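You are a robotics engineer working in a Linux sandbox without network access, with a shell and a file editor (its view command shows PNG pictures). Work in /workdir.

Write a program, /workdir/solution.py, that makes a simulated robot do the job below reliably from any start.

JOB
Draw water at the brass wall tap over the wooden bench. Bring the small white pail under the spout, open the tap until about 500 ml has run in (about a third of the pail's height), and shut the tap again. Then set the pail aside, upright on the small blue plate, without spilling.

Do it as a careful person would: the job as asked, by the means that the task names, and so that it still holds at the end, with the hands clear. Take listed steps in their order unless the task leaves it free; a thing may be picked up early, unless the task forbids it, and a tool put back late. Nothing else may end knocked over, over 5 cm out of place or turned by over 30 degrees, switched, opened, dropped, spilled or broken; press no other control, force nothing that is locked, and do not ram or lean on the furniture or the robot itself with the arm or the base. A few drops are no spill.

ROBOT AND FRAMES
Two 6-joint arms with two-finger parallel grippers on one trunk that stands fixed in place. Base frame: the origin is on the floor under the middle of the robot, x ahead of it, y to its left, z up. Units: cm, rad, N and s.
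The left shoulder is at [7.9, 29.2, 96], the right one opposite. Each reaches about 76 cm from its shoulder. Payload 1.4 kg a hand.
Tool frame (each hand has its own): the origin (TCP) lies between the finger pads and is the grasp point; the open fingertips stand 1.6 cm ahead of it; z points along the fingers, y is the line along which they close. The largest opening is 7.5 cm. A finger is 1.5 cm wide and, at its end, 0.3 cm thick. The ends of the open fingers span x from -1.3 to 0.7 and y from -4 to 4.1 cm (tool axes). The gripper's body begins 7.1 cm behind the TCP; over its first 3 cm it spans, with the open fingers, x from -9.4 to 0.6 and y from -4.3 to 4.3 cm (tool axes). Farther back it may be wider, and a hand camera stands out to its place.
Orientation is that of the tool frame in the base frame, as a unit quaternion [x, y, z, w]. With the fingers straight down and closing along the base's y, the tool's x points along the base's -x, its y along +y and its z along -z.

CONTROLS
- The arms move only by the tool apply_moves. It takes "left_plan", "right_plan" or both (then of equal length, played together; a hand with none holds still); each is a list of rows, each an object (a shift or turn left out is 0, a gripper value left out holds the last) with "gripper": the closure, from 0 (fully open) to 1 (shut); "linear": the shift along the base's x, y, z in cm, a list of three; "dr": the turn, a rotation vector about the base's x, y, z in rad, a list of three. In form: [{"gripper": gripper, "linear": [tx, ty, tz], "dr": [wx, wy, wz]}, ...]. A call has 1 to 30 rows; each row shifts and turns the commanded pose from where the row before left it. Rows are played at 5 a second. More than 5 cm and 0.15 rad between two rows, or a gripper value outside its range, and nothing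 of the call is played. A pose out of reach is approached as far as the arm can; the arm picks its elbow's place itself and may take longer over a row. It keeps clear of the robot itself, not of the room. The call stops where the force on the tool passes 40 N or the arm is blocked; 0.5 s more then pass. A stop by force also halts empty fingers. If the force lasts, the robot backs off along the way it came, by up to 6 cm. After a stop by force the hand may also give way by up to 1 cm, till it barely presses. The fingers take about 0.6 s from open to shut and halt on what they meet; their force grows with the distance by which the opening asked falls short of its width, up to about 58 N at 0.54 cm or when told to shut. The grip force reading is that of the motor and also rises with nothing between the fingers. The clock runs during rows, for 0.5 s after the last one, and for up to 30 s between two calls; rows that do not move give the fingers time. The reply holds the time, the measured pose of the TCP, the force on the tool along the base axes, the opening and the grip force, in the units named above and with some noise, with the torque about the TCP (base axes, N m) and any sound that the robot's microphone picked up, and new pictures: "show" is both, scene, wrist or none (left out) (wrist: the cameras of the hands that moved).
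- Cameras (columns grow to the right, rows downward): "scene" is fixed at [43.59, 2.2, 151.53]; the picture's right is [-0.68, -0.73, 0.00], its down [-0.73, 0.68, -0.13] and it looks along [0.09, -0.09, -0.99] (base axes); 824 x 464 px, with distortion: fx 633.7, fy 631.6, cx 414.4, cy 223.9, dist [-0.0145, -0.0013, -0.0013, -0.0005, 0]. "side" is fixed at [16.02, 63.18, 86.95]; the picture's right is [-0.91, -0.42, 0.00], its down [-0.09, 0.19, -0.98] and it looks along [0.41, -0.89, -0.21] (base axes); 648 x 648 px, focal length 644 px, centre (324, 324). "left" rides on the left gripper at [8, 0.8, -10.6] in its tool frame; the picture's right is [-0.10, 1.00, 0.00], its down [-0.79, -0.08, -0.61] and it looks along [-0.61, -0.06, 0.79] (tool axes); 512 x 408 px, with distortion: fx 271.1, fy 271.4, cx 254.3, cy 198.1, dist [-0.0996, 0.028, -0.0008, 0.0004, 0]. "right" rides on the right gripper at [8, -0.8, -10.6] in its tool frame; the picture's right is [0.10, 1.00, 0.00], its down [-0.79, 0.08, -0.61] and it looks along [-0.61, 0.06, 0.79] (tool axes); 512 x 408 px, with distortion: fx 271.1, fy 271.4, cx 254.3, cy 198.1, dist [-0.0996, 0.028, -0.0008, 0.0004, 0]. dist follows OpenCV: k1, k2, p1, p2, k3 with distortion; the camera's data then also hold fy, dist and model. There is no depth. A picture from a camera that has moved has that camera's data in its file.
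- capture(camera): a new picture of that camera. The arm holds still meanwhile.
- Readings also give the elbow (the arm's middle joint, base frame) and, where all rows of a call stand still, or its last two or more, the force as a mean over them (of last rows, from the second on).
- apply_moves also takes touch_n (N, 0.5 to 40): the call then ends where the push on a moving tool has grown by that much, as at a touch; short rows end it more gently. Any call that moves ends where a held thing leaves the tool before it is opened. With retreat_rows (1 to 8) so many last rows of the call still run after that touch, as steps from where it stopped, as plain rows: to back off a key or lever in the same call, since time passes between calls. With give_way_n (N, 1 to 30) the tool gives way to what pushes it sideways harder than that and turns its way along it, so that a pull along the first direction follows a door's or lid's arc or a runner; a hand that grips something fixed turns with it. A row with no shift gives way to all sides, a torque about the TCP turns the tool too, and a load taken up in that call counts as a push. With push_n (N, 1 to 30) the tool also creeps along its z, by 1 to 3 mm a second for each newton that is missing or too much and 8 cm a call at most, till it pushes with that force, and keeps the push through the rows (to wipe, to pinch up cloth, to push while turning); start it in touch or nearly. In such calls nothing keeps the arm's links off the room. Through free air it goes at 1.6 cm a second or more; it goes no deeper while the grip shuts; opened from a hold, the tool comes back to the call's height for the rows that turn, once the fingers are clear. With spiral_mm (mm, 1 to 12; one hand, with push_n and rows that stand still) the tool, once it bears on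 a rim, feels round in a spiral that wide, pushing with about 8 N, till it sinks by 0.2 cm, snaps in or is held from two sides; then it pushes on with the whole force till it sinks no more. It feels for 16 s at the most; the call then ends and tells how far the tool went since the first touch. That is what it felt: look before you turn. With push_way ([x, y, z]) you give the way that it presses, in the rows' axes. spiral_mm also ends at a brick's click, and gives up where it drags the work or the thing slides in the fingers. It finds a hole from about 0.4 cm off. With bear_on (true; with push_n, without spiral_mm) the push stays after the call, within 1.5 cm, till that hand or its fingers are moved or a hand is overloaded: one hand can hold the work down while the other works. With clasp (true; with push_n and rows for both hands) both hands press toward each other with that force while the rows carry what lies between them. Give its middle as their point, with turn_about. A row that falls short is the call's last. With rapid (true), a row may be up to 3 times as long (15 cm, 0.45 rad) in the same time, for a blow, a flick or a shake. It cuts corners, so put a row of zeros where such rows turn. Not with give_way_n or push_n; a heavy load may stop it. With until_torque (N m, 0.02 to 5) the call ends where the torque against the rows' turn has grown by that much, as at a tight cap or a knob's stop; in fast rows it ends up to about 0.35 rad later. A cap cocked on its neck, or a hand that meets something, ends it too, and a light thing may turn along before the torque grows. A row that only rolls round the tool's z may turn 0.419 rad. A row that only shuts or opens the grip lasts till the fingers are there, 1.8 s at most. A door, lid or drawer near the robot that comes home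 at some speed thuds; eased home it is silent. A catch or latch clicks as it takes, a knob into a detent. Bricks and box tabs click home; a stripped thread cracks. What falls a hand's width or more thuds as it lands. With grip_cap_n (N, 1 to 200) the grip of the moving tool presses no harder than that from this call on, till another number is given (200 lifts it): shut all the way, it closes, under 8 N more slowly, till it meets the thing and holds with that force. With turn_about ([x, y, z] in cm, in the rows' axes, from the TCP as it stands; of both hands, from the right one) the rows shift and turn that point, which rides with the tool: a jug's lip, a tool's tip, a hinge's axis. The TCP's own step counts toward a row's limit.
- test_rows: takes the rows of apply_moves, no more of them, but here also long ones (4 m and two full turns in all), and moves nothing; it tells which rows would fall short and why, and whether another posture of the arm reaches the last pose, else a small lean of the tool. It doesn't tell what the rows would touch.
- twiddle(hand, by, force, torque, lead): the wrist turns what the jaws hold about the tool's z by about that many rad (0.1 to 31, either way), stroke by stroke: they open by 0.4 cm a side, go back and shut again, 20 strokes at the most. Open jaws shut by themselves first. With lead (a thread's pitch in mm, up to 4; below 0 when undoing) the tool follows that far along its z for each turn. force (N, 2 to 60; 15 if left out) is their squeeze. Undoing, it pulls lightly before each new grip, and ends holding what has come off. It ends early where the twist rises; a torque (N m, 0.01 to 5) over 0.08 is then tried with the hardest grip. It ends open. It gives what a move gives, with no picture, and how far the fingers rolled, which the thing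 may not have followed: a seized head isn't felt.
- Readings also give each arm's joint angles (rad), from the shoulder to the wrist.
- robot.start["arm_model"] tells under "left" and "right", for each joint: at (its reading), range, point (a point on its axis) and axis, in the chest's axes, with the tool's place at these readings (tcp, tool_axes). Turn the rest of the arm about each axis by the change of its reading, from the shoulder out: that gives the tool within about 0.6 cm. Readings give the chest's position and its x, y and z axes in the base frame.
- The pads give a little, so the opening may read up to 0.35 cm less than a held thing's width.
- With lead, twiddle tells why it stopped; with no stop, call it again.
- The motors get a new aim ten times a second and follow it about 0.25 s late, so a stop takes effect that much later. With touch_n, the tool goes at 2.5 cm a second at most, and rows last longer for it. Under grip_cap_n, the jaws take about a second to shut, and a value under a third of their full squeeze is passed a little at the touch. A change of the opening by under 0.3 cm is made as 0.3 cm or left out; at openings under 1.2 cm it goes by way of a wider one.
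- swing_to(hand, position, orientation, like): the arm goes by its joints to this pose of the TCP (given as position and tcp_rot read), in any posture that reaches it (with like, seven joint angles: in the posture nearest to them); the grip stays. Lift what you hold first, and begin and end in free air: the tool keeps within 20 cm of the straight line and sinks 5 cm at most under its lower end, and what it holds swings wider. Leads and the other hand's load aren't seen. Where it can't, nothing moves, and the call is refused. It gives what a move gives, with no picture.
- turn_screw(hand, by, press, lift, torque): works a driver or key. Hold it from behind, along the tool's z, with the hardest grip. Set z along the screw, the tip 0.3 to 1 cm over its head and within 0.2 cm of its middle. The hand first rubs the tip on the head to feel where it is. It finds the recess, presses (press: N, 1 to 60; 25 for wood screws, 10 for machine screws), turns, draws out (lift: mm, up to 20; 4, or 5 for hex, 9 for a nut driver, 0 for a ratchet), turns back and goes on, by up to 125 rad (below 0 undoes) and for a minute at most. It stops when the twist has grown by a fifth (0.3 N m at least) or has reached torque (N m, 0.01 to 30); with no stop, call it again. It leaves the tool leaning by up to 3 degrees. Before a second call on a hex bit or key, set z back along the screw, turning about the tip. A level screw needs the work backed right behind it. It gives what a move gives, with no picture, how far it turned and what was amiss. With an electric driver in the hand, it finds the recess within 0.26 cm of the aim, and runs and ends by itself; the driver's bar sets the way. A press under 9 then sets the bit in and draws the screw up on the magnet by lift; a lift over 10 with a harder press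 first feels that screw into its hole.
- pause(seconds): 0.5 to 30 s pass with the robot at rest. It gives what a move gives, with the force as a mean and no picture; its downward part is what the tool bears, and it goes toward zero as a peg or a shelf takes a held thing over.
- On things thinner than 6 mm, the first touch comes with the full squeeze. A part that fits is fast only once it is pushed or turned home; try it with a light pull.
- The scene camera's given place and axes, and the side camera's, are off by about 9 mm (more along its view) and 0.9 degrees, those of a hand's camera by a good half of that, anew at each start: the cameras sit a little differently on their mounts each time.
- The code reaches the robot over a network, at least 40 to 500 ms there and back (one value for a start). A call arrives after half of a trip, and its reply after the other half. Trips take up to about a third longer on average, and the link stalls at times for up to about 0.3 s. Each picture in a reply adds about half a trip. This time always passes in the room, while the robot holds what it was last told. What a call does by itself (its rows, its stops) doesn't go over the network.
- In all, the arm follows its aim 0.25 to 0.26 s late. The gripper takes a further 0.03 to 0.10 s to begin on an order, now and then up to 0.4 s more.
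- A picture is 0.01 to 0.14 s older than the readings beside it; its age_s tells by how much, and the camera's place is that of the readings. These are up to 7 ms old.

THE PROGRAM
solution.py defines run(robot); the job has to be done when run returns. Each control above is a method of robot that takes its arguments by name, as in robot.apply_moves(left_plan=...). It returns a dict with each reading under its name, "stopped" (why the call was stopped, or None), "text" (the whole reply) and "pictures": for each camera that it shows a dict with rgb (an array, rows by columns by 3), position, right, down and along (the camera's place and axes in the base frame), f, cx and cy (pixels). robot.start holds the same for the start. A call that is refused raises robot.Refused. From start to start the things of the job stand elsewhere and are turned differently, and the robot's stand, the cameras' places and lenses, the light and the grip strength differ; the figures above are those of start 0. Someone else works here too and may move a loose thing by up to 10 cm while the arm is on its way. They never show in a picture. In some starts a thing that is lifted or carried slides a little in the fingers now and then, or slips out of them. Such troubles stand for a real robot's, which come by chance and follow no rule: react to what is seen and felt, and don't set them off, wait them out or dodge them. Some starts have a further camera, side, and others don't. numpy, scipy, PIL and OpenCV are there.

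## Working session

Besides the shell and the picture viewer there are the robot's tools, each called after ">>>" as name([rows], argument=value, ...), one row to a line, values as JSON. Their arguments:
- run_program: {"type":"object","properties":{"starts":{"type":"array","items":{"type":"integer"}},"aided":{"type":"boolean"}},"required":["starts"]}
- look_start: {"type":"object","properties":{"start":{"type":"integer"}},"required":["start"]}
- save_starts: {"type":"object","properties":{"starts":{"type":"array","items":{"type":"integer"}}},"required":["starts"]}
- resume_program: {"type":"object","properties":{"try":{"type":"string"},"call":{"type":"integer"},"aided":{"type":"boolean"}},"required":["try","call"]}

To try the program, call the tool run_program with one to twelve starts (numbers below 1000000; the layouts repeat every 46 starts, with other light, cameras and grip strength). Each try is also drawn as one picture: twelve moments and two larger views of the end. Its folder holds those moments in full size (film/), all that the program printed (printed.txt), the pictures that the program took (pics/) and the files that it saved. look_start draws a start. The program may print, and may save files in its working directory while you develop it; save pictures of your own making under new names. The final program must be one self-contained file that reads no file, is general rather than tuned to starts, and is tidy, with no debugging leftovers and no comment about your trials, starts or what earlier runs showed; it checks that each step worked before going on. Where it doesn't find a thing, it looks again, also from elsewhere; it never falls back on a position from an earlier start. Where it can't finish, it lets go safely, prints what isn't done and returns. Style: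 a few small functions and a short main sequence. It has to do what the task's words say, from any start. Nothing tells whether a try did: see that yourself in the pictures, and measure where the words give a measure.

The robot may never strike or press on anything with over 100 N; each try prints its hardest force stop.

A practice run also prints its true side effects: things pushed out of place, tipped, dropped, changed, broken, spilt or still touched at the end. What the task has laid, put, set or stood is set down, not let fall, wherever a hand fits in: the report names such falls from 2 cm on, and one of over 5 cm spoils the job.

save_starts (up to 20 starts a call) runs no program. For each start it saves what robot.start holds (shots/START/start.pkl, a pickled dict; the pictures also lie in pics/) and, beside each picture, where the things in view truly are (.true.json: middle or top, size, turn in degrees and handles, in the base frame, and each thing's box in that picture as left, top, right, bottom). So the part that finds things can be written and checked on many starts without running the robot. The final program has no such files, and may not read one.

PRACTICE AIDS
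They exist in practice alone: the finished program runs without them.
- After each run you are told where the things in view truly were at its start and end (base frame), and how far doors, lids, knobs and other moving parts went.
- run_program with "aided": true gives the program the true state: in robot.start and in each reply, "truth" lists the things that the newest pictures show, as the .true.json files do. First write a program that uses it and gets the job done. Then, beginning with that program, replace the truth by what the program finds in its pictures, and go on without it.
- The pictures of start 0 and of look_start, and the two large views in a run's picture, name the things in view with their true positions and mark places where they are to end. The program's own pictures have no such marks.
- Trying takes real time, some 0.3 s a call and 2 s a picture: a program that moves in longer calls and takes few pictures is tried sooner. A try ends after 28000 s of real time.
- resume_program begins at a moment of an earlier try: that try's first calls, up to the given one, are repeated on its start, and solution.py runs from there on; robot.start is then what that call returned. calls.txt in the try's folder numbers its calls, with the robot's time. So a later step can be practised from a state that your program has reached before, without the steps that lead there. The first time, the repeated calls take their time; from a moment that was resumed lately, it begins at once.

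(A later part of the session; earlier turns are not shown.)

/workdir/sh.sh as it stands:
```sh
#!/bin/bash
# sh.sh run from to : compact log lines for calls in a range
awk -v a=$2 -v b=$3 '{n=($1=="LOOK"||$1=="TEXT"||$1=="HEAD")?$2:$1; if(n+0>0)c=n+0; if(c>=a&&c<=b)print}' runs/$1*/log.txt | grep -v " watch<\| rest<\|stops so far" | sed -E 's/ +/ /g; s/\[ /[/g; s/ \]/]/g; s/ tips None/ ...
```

>>> run_program(starts=[0,4,41,3,36,29,5,18,24,10,14,31], aided=true)

```text
start 0: the program ran to its end; ended at 257 s after 151 calls; force stops 0; side effects: none; picture: runs/032_start0/film.png
truly, at the start (base frame, cm): small berry pail middle [51.9, -19.0, 52.0], turned 141.0 degrees; side plate middle [60.9, 3.4, 46.2], turned 71.0 degrees; shower flow control middle [68.9, -22.5, 104.0], turned to 0.0 degrees (shut 0.0, open 90.0); tap head middle [69.1, 0.0, 73.5], turned to 0.0 degrees (shut 0.0, open 85.0)
truly, at the end (base frame, cm): small berry pail middle [61.1, 3.2, 52.7], turned 169.0 degrees; side plate middle [61.2, 3.0, 46.2], turned 70.0 degrees; shower flow control middle [68.9, -22.5, 104.0], turned to 0.0 degrees (shut 0.0, open 90.0)
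truly, parts that move: shower flow control turns from 0 (shut) to 90 (open) degrees: 0 at the start, 0 to 0 on the way, 0 at the end; tap head turns from 0 (shut) to 85 (open) degrees: 0 at the start, 0 to 30.7 on the way, -0 at the end
TROUBLE 16.9 the pail is not where it was
LEVEL 0.0 s, timed 0, gauge 0 (0.024)
LEVEL head 2.5
LEVEL 10.9 s, timed 273, gauge 266 (0.100)
LEVEL head 1.9
LEVEL 20.8 s, timed 508, gauge 462 (0.060)
LEVEL 20.8 s, timed 462, gauge 441 (0.130)
LEVEL off 1.1 lean 1.3
Done: about 441 ml drawn, the tap shut, the pail on the plate.

real 365 s, cpu 24 s

start 4: the program ran to its end; ended at 309 s after 178 calls; force stops 0; side effects: side plate was pushed out of place; picture: runs/032_start4/film.png
truly, at the start (base frame, cm): small berry pail middle [58.1, -20.8, 52.0], turned -117.0 degrees; side plate middle [58.5, 7.9, 46.2], turned -180.0 degrees; shower flow control middle [68.9, -22.5, 104.0], turned to 0.0 degrees (shut 0.0, open 90.0); tap head middle [69.1, 0.0, 73.5], turned to 0.0 degrees (shut 0.0, open 85.0)
truly, at the end (base frame, cm): small berry pail middle [63.2, 14.7, 52.7], turned -62.0 degrees; side plate middle [63.0, 14.7, 46.2], turned -177.0 degrees; shower flow control middle [68.9, -22.5, 104.0], turned to 0.0 degrees (shut 0.0, open 90.0)
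truly, parts that move: shower flow control turns from 0 (shut) to 90 (open) degrees: 0 at the start, 0 to 0 on the way, 0 at the end; tap head turns from 0 (shut) to 85 (open) degrees: 0 at the start, 0 to 31.4 on the way, -0 at the end
LEVEL 0.0 s, timed 0, gauge 0 (0.031)
LEVEL head 2.6
LEVEL 11.5 s, timed 288, gauge 297 (0.101)
LEVEL head 2.3
LEVEL 19.8 s, timed 512, gauge 484 (0.074)
LEVEL 19.8 s, timed 484, gauge 484 (0.074)
LEVEL off 0.8 lean 2.0
Done: about 484 ml drawn, the tap shut, the pail on the plate.

real 417 s, cpu 25 s

start 41: the program ran to its end; ended at 129 s after 66 calls; force stops 0; side effects: none; picture: runs/032_start41/film.png
truly, at the start (base frame, cm): small berry pail middle [54.5, -32.8, 52.0], turned 49.0 degrees; side plate middle [53.7, 9.9, 46.2], turned -32.0 degrees; shower flow control middle [68.9, -22.5, 104.0], turned to 0.0 degrees (shut 0.0, open 90.0); tap head middle [69.1, 0.0, 73.5], turned to 0.0 degrees (shut 0.0, open 85.0)
truly, at the end (base frame, cm): small berry pail middle [52.5, -34.1, 52.0], turned 0.0 degrees; side plate middle [53.7, 9.9, 46.2], turned -32.0 degrees; shower flow control middle [68.9, -22.5, 104.0], turned to 0.0 degrees (shut 0.0, open 90.0)
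truly, parts that move: shower flow control turns from 0 (shut) to 90 (open) degrees: 0 at the start, 0 to 0 on the way, 0 at the end; tap head turns from 0 (shut) to 85 (open) degrees: 0 at the start, 0 to 0 on the way, 0 at the end; shower heat control turns from 0 (shut) to 180 (open) degrees: 0 at the start, 0 to 0 on the way, 0 at the end
TROUBLE 22.8 the fingers missed the pail's rim
TROUBLE 57.0 the fingers missed the pail's rim
TROUBLE 88.4 the fingers missed the pail's rim
TROUBLE 118.7 the fingers missed the pail's rim
Not done

real 144 s, cpu 18 s

start 3: the program ran to its end; ended at 561 s after 271 calls; force stops 0; side effects: none; picture: runs/032_start3/film.png
truly, at the start (base frame, cm): small berry pail middle [44.9, -15.1, 52.0], turned -76.0 degrees; side plate middle [44.1, 4.1, 46.2], turned 177.0 degrees; tap head middle [69.1, 0.0, 73.5], turned to 0.0 degrees (shut 0.0, open 85.0)
truly, at the end (base frame, cm): small berry pail middle [40.1, 4.5, 52.7], turned -97.0 degrees; side plate middle [40.2, 4.2, 46.2], turned -176.0 degrees
truly, parts that move: tap head turns from 0 (shut) to 85 (open) degrees: 0 at the start, 0 to 31.4 on the way, -0 at the end; shower flow control turns from 0 (shut) to 90 (open) degrees: 0 at the start, 0 to 0 on the way, 0 at the end
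LEVEL 0.0 s, timed 0, gauge 0 (0.027)
LEVEL head 1.8
LEVEL 11.8 s, timed 295, gauge 282 (0.079)
LEVEL head 1.4
LEVEL 21.5 s, timed 513, gauge 501 (0.069)
TROUBLE 274.0 the left arm stopped: stopped in row 3 (left hand): the arm was blocked; the commanded pose is now the measured one
TROUBLE 327.3 the fingers missed the pail's rim
TROUBLE 419.9 the left arm stopped: stopped in row 1 (left hand): the held thing left the tool; the commanded pose is now the measured one
LEVEL 21.5 s, timed 501, gauge 484 (0.108)
LEVEL off 1.3 lean 1.2
Done: about 484 ml drawn, the tap shut, the pail on the plate.

real 772 s, cpu 40 s

start 36: the program ran to its end; ended at 327 s after 201 calls; force stops 1, the hardest at 40 N; side effects: none; picture: runs/032_start36/film.png
truly, at the start (base frame, cm): small berry pail middle [34.9, -33.6, 52.0], turned 14.0 degrees; side plate middle [47.3, -3.5, 46.2], turned -50.0 degrees; shower flow control middle [58.9, -22.5, 104.0], turned to 0.0 degrees (shut 0.0, open 90.0); tap head middle [59.1, 0.0, 73.5], turned to 0.0 degrees (shut 0.0, open 85.0)
truly, at the end (base frame, cm): small berry pail middle [47.5, -3.7, 52.7], turned 43.0 degrees; side plate middle [47.3, -3.5, 46.2], turned -50.0 degrees; shower flow control middle [58.9, -22.5, 104.0], turned to 0.0 degrees (shut 0.0, open 90.0); tap head middle [59.1, 0.0, 73.5], turned to 0.0 degrees (shut 0.0, open 85.0)
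truly, parts that move: shower flow control turns from 0 (shut) to 90 (open) degrees: 0 at the start, 0 to 0 on the way, 0 at the end; tap head turns from 0 (shut) to 85 (open) degrees: 0 at the start, 0 to 30.9 on the way, 0 at the end
LEVEL 0.0 s, timed 0, gauge 0 (0.034)
LEVEL head 1.5
LEVEL 10.7 s, timed 268, gauge 276 (0.095)
LEVEL head -6.6
LEVEL 18.9 s, timed 488, gauge 446 (0.083)
LEVEL head 2.6
LEVEL 21.9 s, timed 517, gauge 512 (0.062)
LEVEL 21.9 s, timed 512, gauge 501 (0.115)
LEVEL off 0.5 lean 0.9
Done: about 501 ml drawn, the tap shut, the pail on the plate.

real 437 s, cpu 28 s

start 29: the program ran to its end; ended at 363 s after 178 calls; force stops 0; side effects: none; picture: runs/032_start29/film.png
truly, at the start (base frame, cm): small berry pail middle [37.9, -26.2, 52.0], turned 98.0 degrees; side plate middle [46.5, -1.8, 46.2], turned -107.0 degrees; shower flow control middle [58.9, -22.5, 104.0], turned to 0.0 degrees (shut 0.0, open 90.0); tap head middle [59.1, 0.0, 73.5], turned to 0.0 degrees (shut 0.0, open 85.0); shower heat control middle [58.9, -47.5, 104.0], turned to 0.0 degrees (shut 0.0, open 180.0)
truly, at the end (base frame, cm): small berry pail middle [46.9, -2.3, 52.7], turned 122.0 degrees; side plate middle [46.8, -2.1, 46.2], turned -110.0 degrees; shower flow control middle [58.9, -22.5, 104.0], turned to 0.0 degrees (shut 0.0, open 90.0); shower heat control middle [58.9, -47.5, 104.0], turned to 0.0 degrees (shut 0.0, open 180.0); tap head middle [59.1, 0.0, 73.5], turned to -0.0 degrees (shut 0.0, open 85.0)
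truly, parts that move: shower flow control turns from 0 (shut) to 90 (open) degrees: 0 at the start, 0 to 0 on the way, 0 at the end; tap head turns from 0 (shut) to 85 (open) degrees: 0 at the start, 0 to 31 on the way, -0 at the end; shower heat control turns from 0 (shut) to 180 (open) degrees: 0 at the start, 0 to 0 on the way, 0 at the end
LEVEL 0.0 s, timed 0, gauge 0 (0.037)
LEVEL head 2.4
LEVEL 11.9 s, timed 298, gauge 292 (0.098)
LEVEL head 2.4
LEVEL 21.1 s, timed 518, gauge 512 (0.086)
LEVEL 21.1 s, timed 512, gauge 490 (0.117)
LEVEL off 0.6 lean 1.0
Done: about 490 ml drawn, the tap shut, the pail on the plate.

real 446 s, cpu 24 s

start 5: the program ran to its end; ended at 315 s after 181 calls; force stops 0; side effects: none; picture: runs/032_start5/film.png
truly, at the start (base frame, cm): small berry pail middle [39.8, -26.3, 52.0], turned -58.0 degrees; side plate middle [54.9, 3.2, 46.2], turned 131.0 degrees; shower flow control middle [63.9, -22.5, 104.0], turned to 0.0 degrees (shut 0.0, open 90.0); tap head middle [64.1, 0.0, 73.5], turned to 0.0 degrees (shut 0.0, open 85.0)
truly, at the end (base frame, cm): small berry pail middle [55.7, 1.9, 52.7], turned 12.0 degrees; side plate middle [55.8, 1.7, 46.2], turned 151.0 degrees; shower flow control middle [63.9, -22.5, 104.0], turned to 0.0 degrees (shut 0.0, open 90.0)
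truly, parts that move: shower flow control turns from 0 (shut) to 90 (open) degrees: 0 at the start, 0 to 0 on the way, 0 at the end; tap head turns from 0 (shut) to 85 (open) degrees: 0 at the start, 0 to 31.1 on the way, -0 at the end
LEVEL 0.0 s, timed 0, gauge 0 (0.017)
LEVEL head 3.0
LEVEL 10.8 s, timed 270, gauge 271 (0.091)
LEVEL head 3.3
TROUBLE 187.8 the left arm stopped: stopped in row 3 (left hand): the arm was blocked; the commanded pose is now the measured one
TROUBLE 229.9 the fingers missed the pail's rim
LEVEL 20.2 s, timed 507, gauge 490 (0.098)
LEVEL off 0.5 lean 1.2
Done: about 490 ml drawn, the tap shut, the pail on the plate.

real 406 s, cpu 28 s

start 18: the program ran to its end; ended at 196 s after 96 calls; force stops 0; side effects: none; picture: runs/032_start18/film.png
truly, at the start (base frame, cm): small berry pail middle [45.8, -17.2, 52.0], turned 113.0 degrees; side plate middle [52.7, 7.0, 46.2], turned 0.0 degrees; shower flow control middle [63.9, -17.5, 104.0], turned to 0.0 degrees (shut 0.0, open 90.0); tap head middle [64.1, 5.0, 73.5], turned to 0.0 degrees (shut 0.0, open 85.0)
truly, at the end (base frame, cm): small berry pail middle [33.6, -1.8, 52.0], turned 142.0 degrees; side plate middle [52.7, 7.0, 46.2], turned 0.0 degrees; shower flow control middle [63.9, -17.5, 104.0], turned to 0.0 degrees (shut 0.0, open 90.0); shower heat control middle [63.9, -42.5, 104.0], turned to 0.0 degrees (shut 0.0, open 180.0)
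truly, parts that move: shower flow control turns from 0 (shut) to 90 (open) degrees: 0 at the start, 0 to 0 on the way, 0 at the end; tap head turns from 0 (shut) to 85 (open) degrees: 0 at the start, 0 to 0 on the way, 0 at the end; shower heat control turns from 0 (shut) to 180 (open) degrees: 0 at the start, 0 to 0 on the way, 0 at the end
TROUBLE 66.8 the fingers missed the pail's rim
TROUBLE 108.0 the fingers missed the pail's rim
TROUBLE 148.3 the fingers missed the pail's rim
TROUBLE 185.2 the fingers missed the pail's rim
Not done

real 293 s, cpu 31 s

start 24: the program did not end by itself; ended at 97 s after 44 calls; force stops 0; side effects: none; picture: runs/032_start24/film.png
truly, at the start (base frame, cm): small berry pail middle [53.0, -22.4, 52.0], turned 91.0 degrees; side plate middle [53.7, 3.4, 46.2], turned -139.0 degrees; shower flow control middle [63.9, -22.5, 104.0], turned to 0.0 degrees (shut 0.0, open 90.0); tap head middle [64.1, 0.0, 73.5], turned to 0.0 degrees (shut 0.0, open 85.0)
truly, at the end (base frame, cm): small berry pail middle [41.7, -8.1, 52.0], turned 125.0 degrees; side plate middle [53.7, 3.4, 46.2], turned -139.0 degrees; tap head middle [64.1, 0.0, 73.5], turned to 0.0 degrees (shut 0.0, open 85.0); shower flow control middle [63.9, -22.5, 104.0], turned to 0.0 degrees (shut 0.0, open 90.0)
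truly, parts that move: shower flow control turns from 0 (shut) to 90 (open) degrees: 0 at the start, 0 to 0 on the way, 0 at the end; tap head turns from 0 (shut) to 85 (open) degrees: 0 at the start, 0 to 0 on the way, 0 at the end

start 10: the program did not end by itself; ended at 90 s after 47 calls; force stops 0; side effects: none; picture: runs/032_start10/film.png
truly, at the start (base frame, cm): small berry pail middle [53.1, -33.3, 52.0], turned 32.0 degrees; side plate middle [50.4, 5.0, 46.2], turned 101.0 degrees; shower flow control middle [63.9, -22.5, 104.0], turned to 0.0 degrees (shut 0.0, open 90.0); tap head middle [64.1, 0.0, 73.5], turned to 0.0 degrees (shut 0.0, open 85.0)
truly, at the end (base frame, cm): small berry pail middle [42.5, -9.3, 52.0], turned 81.0 degrees; side plate middle [50.4, 5.0, 46.2], turned 101.0 degrees; shower flow control middle [63.9, -22.5, 104.0], turned to 0.0 degrees (shut 0.0, open 90.0); tap head middle [64.1, 0.0, 73.5], turned to 0.0 degrees (shut 0.0, open 85.0)
truly, parts that move: shower flow control turns from 0 (shut) to 90 (open) degrees: 0 at the start, 0 to 0 on the way, 0 at the end; tap head turns from 0 (shut) to 85 (open) degrees: 0 at the start, 0 to 0 on the way, 0 at the end

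start 14: the program ran to its end; ended at 191 s after 91 calls; force stops 0; side effects: none; picture: runs/032_start14/film.png
truly, at the start (base frame, cm): small berry pail middle [44.6, -20.7, 52.0], turned 62.0 degrees; side plate middle [50.0, 8.4, 46.2], turned -168.0 degrees; shower flow control middle [63.9, -17.5, 104.0], turned to 0.0 degrees (shut 0.0, open 90.0); tap head middle [64.1, 5.0, 73.5], turned to 0.0 degrees (shut 0.0, open 85.0); shower heat control middle [63.9, -42.5, 104.0], turned to 0.0 degrees (shut 0.0, open 180.0)
truly, at the end (base frame, cm): small berry pail middle [41.8, -6.6, 52.0], turned 97.0 degrees; side plate middle [50.0, 8.4, 46.2], turned -168.0 degrees; shower flow control middle [63.9, -17.5, 104.0], turned to 0.0 degrees (shut 0.0, open 90.0); shower heat control middle [63.9, -42.5, 104.0], turned to 0.0 degrees (shut 0.0, open 180.0)
truly, parts that move: shower flow control turns from 0 (shut) to 90 (open) degrees: 0 at the start, 0 to 0 on the way, 0 at the end; tap head turns from 0 (shut) to 85 (open) degrees: 0 at the start, 0 to 0 on the way, 0 at the end; shower heat control turns from 0 (shut) to 180 (open) degrees: 0 at the start, 0 to 0 on the way, 0 at the end
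TROUBLE 69.2 the fingers missed the pail's rim
TROUBLE 105.8 the fingers missed the pail's rim
TROUBLE 143.0 the fingers missed the pail's rim
TROUBLE 180.1 the fingers missed the pail's rim
Not done

real 278 s, cpu 31 s

start 31: the program ran to its end; ended at 201 s after 101 calls; force stops 0; side effects: none; picture: runs/032_start31/film.png
truly, at the start (base frame, cm): small berry pail middle [53.9, -11.4, 52.0], turned 137.0 degrees; side plate middle [51.7, 12.3, 46.2], turned -91.0 degrees; shower flow control middle [63.9, -17.5, 104.0], turned to 0.0 degrees (shut 0.0, open 90.0); tap head middle [64.1, 5.0, 73.5], turned to 0.0 degrees (shut 0.0, open 85.0)
truly, at the end (base frame, cm): small berry pail middle [36.9, -0.5, 52.0], turned -146.0 degrees; side plate middle [51.7, 12.3, 46.2], turned -91.0 degrees; shower flow control middle [63.9, -17.5, 104.0], turned to 0.0 degrees (shut 0.0, open 90.0)
truly, parts that move: shower flow control turns from 0 (shut) to 90 (open) degrees: 0 at the start, 0 to 0 on the way, 0 at the end; tap head turns from 0 (shut) to 85 (open) degrees: 0 at the start, 0 to 0 on the way, 0 at the end
TROUBLE 68.8 the fingers missed the pail's rim
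TROUBLE 108.1 the fingers missed the pail's rim
TROUBLE 146.8 the fingers missed the pail's rim
TROUBLE 189.5 the fingers missed the pail's rim
Not done

real 295 s, cpu 34 s
```

```bash
cd /workdir && ./sh.sh 032_start41 1 22 230; echo; ./sh.sh 032_start18 20 42 230
```

```text
LOOK 3 right t5.3 survey<_run_code {'tap': 0.73, 'plate': 0.93, 'pail': 0.95} fix [-0.33 -0.45 1.25] [-2.85 2. -0.24]
 head 0.0 (true 0.0) plate [53.55 9.1] true [53.7, 9.9, 46.2] pail [55.77 -33.25 51.9] lean 0.1 true [54.5, -32.8, 52.0] 0
 5 r grip 6 -> 6.0 0.1
 6 r t13.8 take<fetch to [54.07 -37.17 68.23] err [0.1 0.22 0.6] [-0.4 -0.7 0.9] F [-6.8, 2.5, 3.7] w 6.0 el 1.717 ht 6/33 lag [-0.1 -0.1 -0.4 0.2 0.1 -0.5]
LOOK 7 right t14.6 take<fetch {'tap': 0.0, 'plate': 0.0, 'pail': 0.74} fix [-0.93 -0.09 -0.06] [0.45 3.94 -0.25] tips [-0.66 0.25 1.17]
 pail [53.33 -34.34 52.04] lean 0.4 true [54.5, -32.8, 52.0] 0
 8 r t16.7 take<fetch to [51.95 -37.92 63.49] err [0.51 -0.04 0.23] [0.4 -0.6 -0.7] F [-0.3, 0.8, 2.8] w 6.0 el 1.759 ht 4/33 lag [-0.7 -0.1 -0.6 -0. 0.7 0.2]
LOOK 9 right t17.5 take<fetch {'tap': 0.0, 'plate': 0.0, 'pail': 0.79} fix [-0.83 -0.09 -0.16] [0.17 2.94 -0.19] tips [-0.65 0.26 1.14]
 pail [53.37 -34.51 52.09] lean 0.5 true [54.5, -32.8, 52.0] 0
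 10 r t21.3 take<fetch to [55.57 -39.83 56.86] err [-0.59 -0.12 -0.25] [-0.4 0.8 0.3] F [-1.5, -0.5, 5.1] w 6.0 el 1.733 ht -2/60 lag [-0.1 0. -0.4 0.3 -0.1 -0.2]
 11 r grip 0 -> 3.25 54.8
TROUBLE 22.8 the fingers missed the pail's rim
 12 r grip 4 -> 3.95 0.1
 13 r t26.1 let_go<clear to [50.19 -39.72 64.01] err [-0.67 0.2 -1.24] [0.2 2. -0.1] F [0.5, 0.4, -3.6] w 3.95 el 2.145 ht -2/59 lag [0.3 -0.2 0.7 -0.6 -1.3 0.3]
 14 r grip 7.5 -> 7.5 0.0
LOOK 19 right t35.5 survey<_run_code {'tap': 0.86, 'plate': 0.98, 'pail': 0.92} fix [0.19 -0.21 0.69] [-3.07 2.24 0.09]
 head 0.0 (true 0.0) plate [53.27 8.86] true [53.7, 9.9, 46.2] pail [54.8 -33.96 52.33] lean 0.2 true [53.7, -33.1, 52.0] 0
 21 r grip 6 -> 6.0 0.1
 22 r t43.8 take<fetch to [52.47 -37.87 69.03] err [-0.22 0.28 0.54] [-0.5 -0.1 0.8] F [-5.4, 2.0, 3.8] w 6.0 el 1.808 ht 6/32 lag [0.1 -0.1 -0.5 0.1 -0.1 -0.4]

 20 r t36.6 carry<fetch to [46.13 -16.8 56.71] err [0.14 -0.12 0.1] [-0.1 -0.2 -0.1] F [-0.7, -0.5, -2.1] w 0.95 el 1.977 ht 46/57 lag [0.8 0.2 0.8 0.8 -1.2 0.3]
 21 r t38.2 carry<fetch to [46.35 -13.79 56.73] err [0.36 -0.09 0.27] [0.2 -0.6 0.2] F [-0.5, -1.4, 0.8] w 0.95 el 1.936 ht 48/57 lag [0.4 0.3 0.5 0.6 -0.7 0.1]
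 22 r t40.9 set_down<fetch to [46.62 -13.99 53.43] err [1.81 0.81 2.48] [2.5 -2.3 0.] F [-4.3, -2.4, 14.8] w 0.97 el 1.824 ht 48/60 lag [-1.4 -0.6 -2. -1.9 1.6 0.]
 23 r t42.7 let_go<set_down<fetch to [48.43 -13.18 55.91] err [0.09 0.05 0.08] [0.3 -0.1 -0.] F [-1.4, -1.5, 3.0] w 0.97 el 1.824 ht 48/61 lag [-0.1 -0. -0.1 -0.3 0.1 0.]
 24 r grip 4 -> 3.97 0.1
 25 r t45.9 let_go<set_down<fetch to [44.81 -16.93 62.78] err [-0.77 0.06 -0.9] [-0.7 1.7 -0.3] F [0.0, 0.4, -3.5] w 3.97 el 2.203 ht 48/59 lag [0.7 -0.1 0.8 0.3 -1.6 0.4]
 26 r grip 7.5 -> 7.45 0.0
 29 l grip 6 -> 5.99 0.0
 30 l t56.8 take<fetch to [42.8 -5.42 69.33] err [0.36 0.01 0.61] [-0.7 -0.3 0.5] F [-0.3, -0.3, 0.3] w 5.99 el 1.503 ht -52/29 lag [-0.3 -0. -0.5 0.2 0.4 -0.7]
LOOK 31 left t57.6 take<fetch {'tap': 0.16, 'plate': 0.31, 'pail': 0.9} fix [-0.04 0.06 -0.21] [0.54 0.26 -0.01] tips [-0.5 -0.22 0.22]
 plate [51.38 6.77] true [52.7, 7.0, 46.2] pail [41.77 -9.8 52.12] lean 1.2 true [43.3, -9.7, 52.0] 0
 32 l t60.3 take<fetch to [44.26 -5.96 63.62] err [-0.37 0.09 -0.08] [0.1 0.5 -0.9] F [-4.2, 3.3, 2.7] w 5.99 el 1.405 ht -50/30 lag [0.1 -0.1 -0.4 0.1 -0.1 0.2]
LOOK 33 left t61.1 take<fetch {'tap': 0.05, 'plate': 0.28, 'pail': 0.85} fix [-0.14 -0.03 -0.16] [0.65 0.29 -0.65] tips [-0.46 -0.24 0.23]
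 pail [41.67 -9.99 52.05] lean 2.1 true [43.3, -9.7, 52.0] 0
 34 l t65.6 take<fetch to [48.23 -7.47 56.41] err [0.33 -0.2 0.11] [0. -0.3 0.1] F [-1.9, 2.8, 4.9] w 5.99 el 1.398 ht -41/61 lag [-0.2 0.1 -0.5 -0. 0.3 0.1]
 35 l grip 0 -> 3.27 53.9
TROUBLE 66.8 the fingers missed the pail's rim
 37 l grip 4 -> 3.94 0.0
 38 l t71.5 let_go<clear to [44.8 -4.6 63.83] err [-0.83 0.83 -1.87] [2.5 1.6 -0.1] F [1.3, 0.0, -3.9] w 3.94 el 1.878 ht -41/60 lag [0.4 -0.3 0.8 -0.3 -1.2 -0.2]
 39 l t73.0 let_go<clear to [44.8 -4.6 63.83] err [0.08 0.04 -0.06] [0.8 -0.6 -0.2] F [1.4, -1.4, -3.8] w 3.94 el 1.881 ht -41/63 lag [0.3 -0.3 0.9 -1.1 -0.7 0.1]
 40 l grip 7.5 -> 7.45 0.1
```

```bash
cd /workdir && for r in runs/032_*; do echo $r $(grep -h " grip 0 ->" $r/log.txt | awk '{print $1 $2 ":" $6}' | tr '\n' ' '); done; ls runs/032_start24; tail -5 runs/032_start24/printed.txt; tail -3 runs/032_start24/calls.txt | cut -c1-300; tail -3 runs/032_start10/calls.txt | cut -c1-300
```

```text
runs/032_start0 25r:1.09 45l:1.05 81r:1.02 107r:1.02
runs/032_start10
runs/032_start14 11r:0.95 34l:3.08 51l:3.39 68l:3.47 85l:3.3
runs/032_start18 14r:0.97 35l:3.27 54l:3.43 73l:3.48 90l:3.38
runs/032_start24
runs/032_start29 13r:1.01 53l:0.98 94r:1.01 122r:1.01
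runs/032_start3 11r:0.78 45l:0.9 87r:1.01 117r:1.01 156l:3.14 173l:1.06 222l:1.01
runs/032_start31 11r:1.04 36l:3.4 55l:3.38 74l:3.51 95l:3.37
runs/032_start36 15r:1.15 51l:0.91 96r:1.01 121r:1.01 145r:1.01
runs/032_start4 15r:0.96 40l:0.96 91r:1.0 117r:1.0
runs/032_start41 11r:3.25 27r:3.17 44r:3.41 60r:3.41
runs/032_start5 11r:1.04 34l:0.9 71r:1.01 97r:1.01 132l:3.1 149l:1.16
calls.txt
film
film.png
log.txt
pics
printed.txt
solution.py
42 92.9 s apply_moves
43 95.3 s apply_moves
44 96.4 s apply_moves
45 87.0 s apply_moves
46 89.0 s apply_moves
47 89.8 s apply_moves
```

```bash
cd /workdir && cat runs/032_start24/printed.txt; cat runs/032_start10/printed.txt; wc runs/032_start24/log.txt runs/032_start10/log.txt; tail -3 runs/032_start24/log.txt; ls runs/032_start18/pics | head -40; ls runs/032_start18/film; free -m; dmesg 2>/dev/null | tail -3
```

```text
0 0 0 runs/032_start24/log.txt
0 0 0 runs/032_start10/log.txt
0 0 0 total
000_left.json
000_left.png
000_right.json
000_right.png
000_scene.json
000_scene.png
000_side.json
000_side.png
003_right.json
003_right.png
009_right.json
009_right.png
012_right.json
012_right.png
014_right.json
014_right.png
040_left.json
040_left.png
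042_left.json
042_left.png
056_right.json
056_right.png
062_left.json
062_left.png
064_left.json
064_left.png
080_right.json
080_right.png
085_left.json
085_left.png
088_left.json
088_left.png
103_right.json
103_right.png
109_left.json
109_left.png
111_left.json
111_left.png
00_0s.png
01_11s.png
02_30s.png
03_43s.png
04_57s.png
05_78s.png
06_94s.png
07_120s.png
08_139s.png
09_155s.png
10_185s.png
11_196s.png
               total        used        free      shared  buff/cache   available
Mem:            3984         320        3617          13         266        3664
Swap:              0           0           0
```

View /workdir/runs/032_start18/film.png

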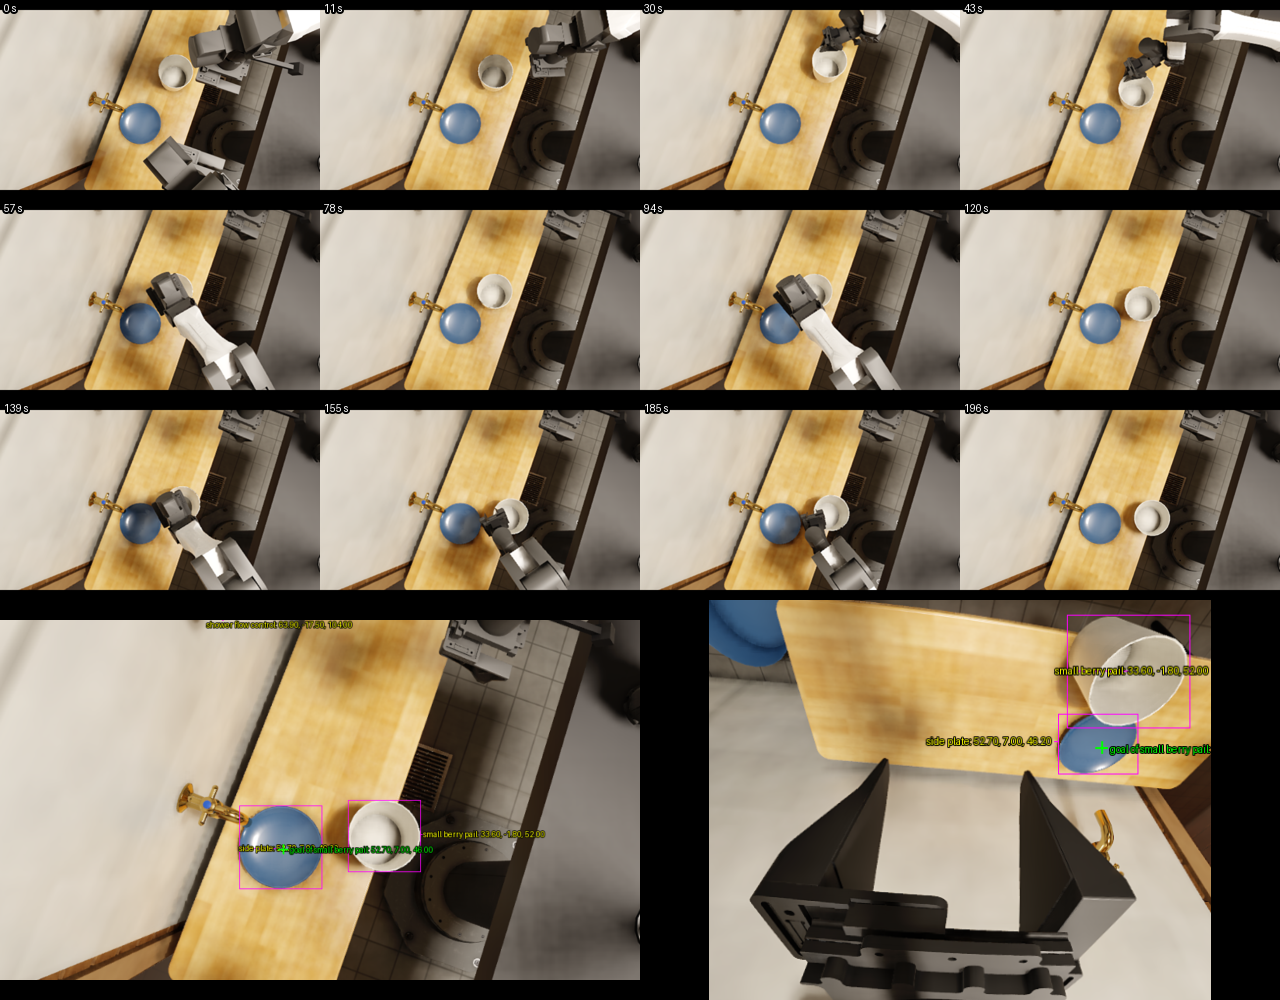

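```bash
cd /workdir && cp solution.py sol_032.py && cat > solution.py <<'EOF'
def run(robot):
    print({k: v for k, v in robot.start.items() if k.startswith('left_')})
    for c in ('left', 'side', 'scene'):
        try: r = robot.capture(camera=c)
        except Exception as e: print(e)
    print(r.get('truth'))
    r = robot.apply_moves(left_plan=[{"gripper": 1}] + [{"linear": [0, 0, 0]}] * 10, show='wrist')
    print(r['left_grip_width'], r['left_ft_force'])
    r = robot.apply_moves(left_plan=[{"linear": [0, 0, 0.4]}] * 6, show='wrist')
    print(r['left_grip_width'], r['left_ft_force'])
    r = robot.capture(camera='side')
    print(r.get('truth'))
EOF
ls runs/032_start24/pics runs/032_start10/pics | grep png | tr '\n' ' '; head -37 runs/032_start18/calls.txt | tail -4
```

```text
000_left.png 000_right.png 000_scene.png 000_side.png 004_right.png 009_right.png 012_right.png 045_left.png 047_left.png 061_right.png 000_left.png 000_right.png 000_scene.png 000_side.png 004_right.png 009_right.png 012_right.png 042_left.png 044_left.png 059_right.png 34 65.6 s apply_moves
35 66.8 s apply_moves
36 67.9 s apply_moves
37 69.3 s apply_moves
```

>>> resume_program(try="runs/032_start18", call=35, aided=true)

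```text
start 18: the program ran to its end; ended at 72 s after 6 calls; force stops 0; side effects: small berry pail is still touched; picture: runs/033_start18/film.png
truly, at the start (base frame, cm): small berry pail middle [45.8, -17.2, 52.0], turned 113.0 degrees; side plate middle [52.7, 7.0, 46.2], turned 0.0 degrees; shower flow control middle [63.9, -17.5, 104.0], turned to 0.0 degrees (shut 0.0, open 90.0); tap head middle [64.1, 5.0, 73.5], turned to 0.0 degrees (shut 0.0, open 85.0)
truly, at the end (base frame, cm): small berry pail middle [43.5, -10.1, 52.8], turned 128.0 degrees; side plate middle [52.7, 7.0, 46.2], turned 0.0 degrees; dining bench middle [49.0, -8.6, 22.5], turned -90.0 degrees; tap head middle [64.1, 5.0, 73.5], turned to 0.0 degrees (shut 0.0, open 85.0); shower flow control middle [63.9, -17.5, 104.0], turned to 0.0 degrees (shut 0.0, open 90.0); shower heat control middle [63.9, -42.5, 104.0], turned to 0.0 degrees (shut 0.0, open 180.0)
truly, parts that move: shower flow control turns from 0 (shut) to 90 (open) degrees: 0 at the start, 0 to 0 on the way, 0 at the end; tap head turns from 0 (shut) to 85 (open) degrees: 0 at the start, 0 to 0 on the way, 0 at the end; shower heat control turns from 0 (shut) to 180 (open) degrees: 0 at the start, 0 to 0 on the way, 0 at the end
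{'left_position': [48.59, -7.86, 56.66], 'left_tcp_rot': [0.242, 0.824, -0.217, 0.465], 'left_ft_force': [-0.9, 1.7, 3.8], 'left_mean force': [-1.72, 2.0, 3.76], 'left_moment': [-0.01, 0.2, 0.0], 'left_grip_width': 3.27, 'left_finger_force': 53.7, 'left_joint angles': [0.712, 1.599, 0.0, 1.396, -0.929, 1.56, 0.145], 'left_elbow': [27.51, 11.38, 95.31]}
[{'name': 'small berry pail', 'centre': [43.9, -11.2, 52.1], 'size': [14.0, 14.0, 14.0], 'yaw': 129.0, 'tilt': 1, 'foot_top_z': [45.0, 59.2]}, {'name': 'side plate', 'centre': [52.7, 7.0, 46.2], 'size': [18.0, 17.1, 2.4], 'yaw': 0.0, 'tilt': 0, 'foot_top_z': [45.0, 47.3]}, {'name': 'dining bench', 'centre': [49.0, -8.6, 22.5], 'size': [101.2, 35.0, 45.0], 'yaw': -90.0, 'tilt': 0, 'foot_top_z': [0.0, 45.0]}, {'name': 'tap head', 'centre': [64.1, 5.0, 73.5], 'handles': [[64.1, 5.0, 73.8]], 'moves': 'turns', 'axis': [0.0, 0.0, 1.0], 'pivot': [64.1, 5.0, 71.5], 'now': 0.0, 'shut_open': [0.0, 85.0]}, {'name': 'shower flow control', 'centre': [63.9, -17.5, 104.0], 'handles': [[63.9, -16.9, 104.0]], 'moves': 'turns', 'axis': [0.0, -1.0, 0.0], 'pivot': [63.9, -20.0, 104.0], 'now': 0.0, 'shut_open': [0.0, 90.0]}, {'name': 'shower heat control', 'centre': [63.9, -42.5, 104.0], 'handles': [[63.9, -43.1, 104.0]], 'moves': 'turns', 'axis': [0.0, 1.0, 0.0], 'pivot': [63.9, -40.0, 104.0], 'now': 0.0, 'shut_open': [0.0, 180.0]}]
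3.27 [-1.7, 1.4, 3.7]
3.21 [2.7, -1.4, -3.5]
[{'name': 'small berry pail', 'centre': [43.5, -10.1, 52.8], 'size': [14.0, 14.0, 14.0], 'yaw': 128.0, 'tilt': 8, 'foot_top_z': [44.4, 61.1]}, {'name': 'side plate', 'centre': [52.7, 7.0, 46.2], 'size': [18.0, 17.1, 2.4], 'yaw': 0.0, 'tilt': 0, 'foot_top_z': [45.0, 47.3]}, {'name': 'dining bench', 'centre': [49.0, -8.6, 22.5], 'size': [101.2, 35.0, 45.0], 'yaw': -90.0, 'tilt': 0, 'foot_top_z': [0.0, 45.0]}, {'name': 'tap head', 'centre': [64.1, 5.0, 73.5], 'handles': [[64.1, 5.0, 73.8]], 'moves': 'turns', 'axis': [0.0, 0.0, 1.0], 'pivot': [64.1, 5.0, 71.5], 'now': 0.0, 'shut_open': [0.0, 85.0]}, {'name': 'shower flow control', 'centre': [63.9, -17.5, 104.0], 'handles': [[63.9, -16.9, 104.0]], 'moves': 'turns', 'axis': [0.0, -1.0, 0.0], 'pivot': [63.9, -20.0, 104.0], 'now': 0.0, 'shut_open': [0.0, 90.0]}, {'name': 'shower heat control', 'centre': [63.9, -42.5, 104.0], 'handles': [[63.9, -43.1, 104.0]], 'moves': 'turns', 'axis': [0.0, 1.0, 0.0], 'pivot': [63.9, -40.0, 104.0], 'now': 0.0, 'shut_open': [0.0, 180.0]}]
```

```bash
cd /workdir && ls runs/033_start18/pics | grep png; python - <<'EOF'
from PIL import Image
import glob
fs = sorted(glob.glob('/workdir/runs/033_start18/pics/*.png'))
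fs = [f for f in fs if not f.split('/')[-1].startswith('000')]
print(fs)
L = [f for f in fs if 'left' in f][0]; S = [f for f in fs if 'side' in f][0]
a = Image.open(L).resize((768, 612)); b = Image.open(S).crop((100, 250, 548, 648)).resize((689, 612))
o = Image.new('RGB', (768 + 689, 612)); o.paste(a, (0, 0)); o.paste(b, (768, 0)); o.save('/workdir/v/a.png')
EOF
```

```text
047_left.png
048_side.png
049_scene.png
050_left.png
051_left.png
052_side.png
['/workdir/runs/033_start18/pics/047_left.png', '/workdir/runs/033_start18/pics/048_side.png', '/workdir/runs/033_start18/pics/049_scene.png', '/workdir/runs/033_start18/pics/050_left.png', '/workdir/runs/033_start18/pics/051_left.png', '/workdir/runs/033_start18/pics/052_side.png']
```

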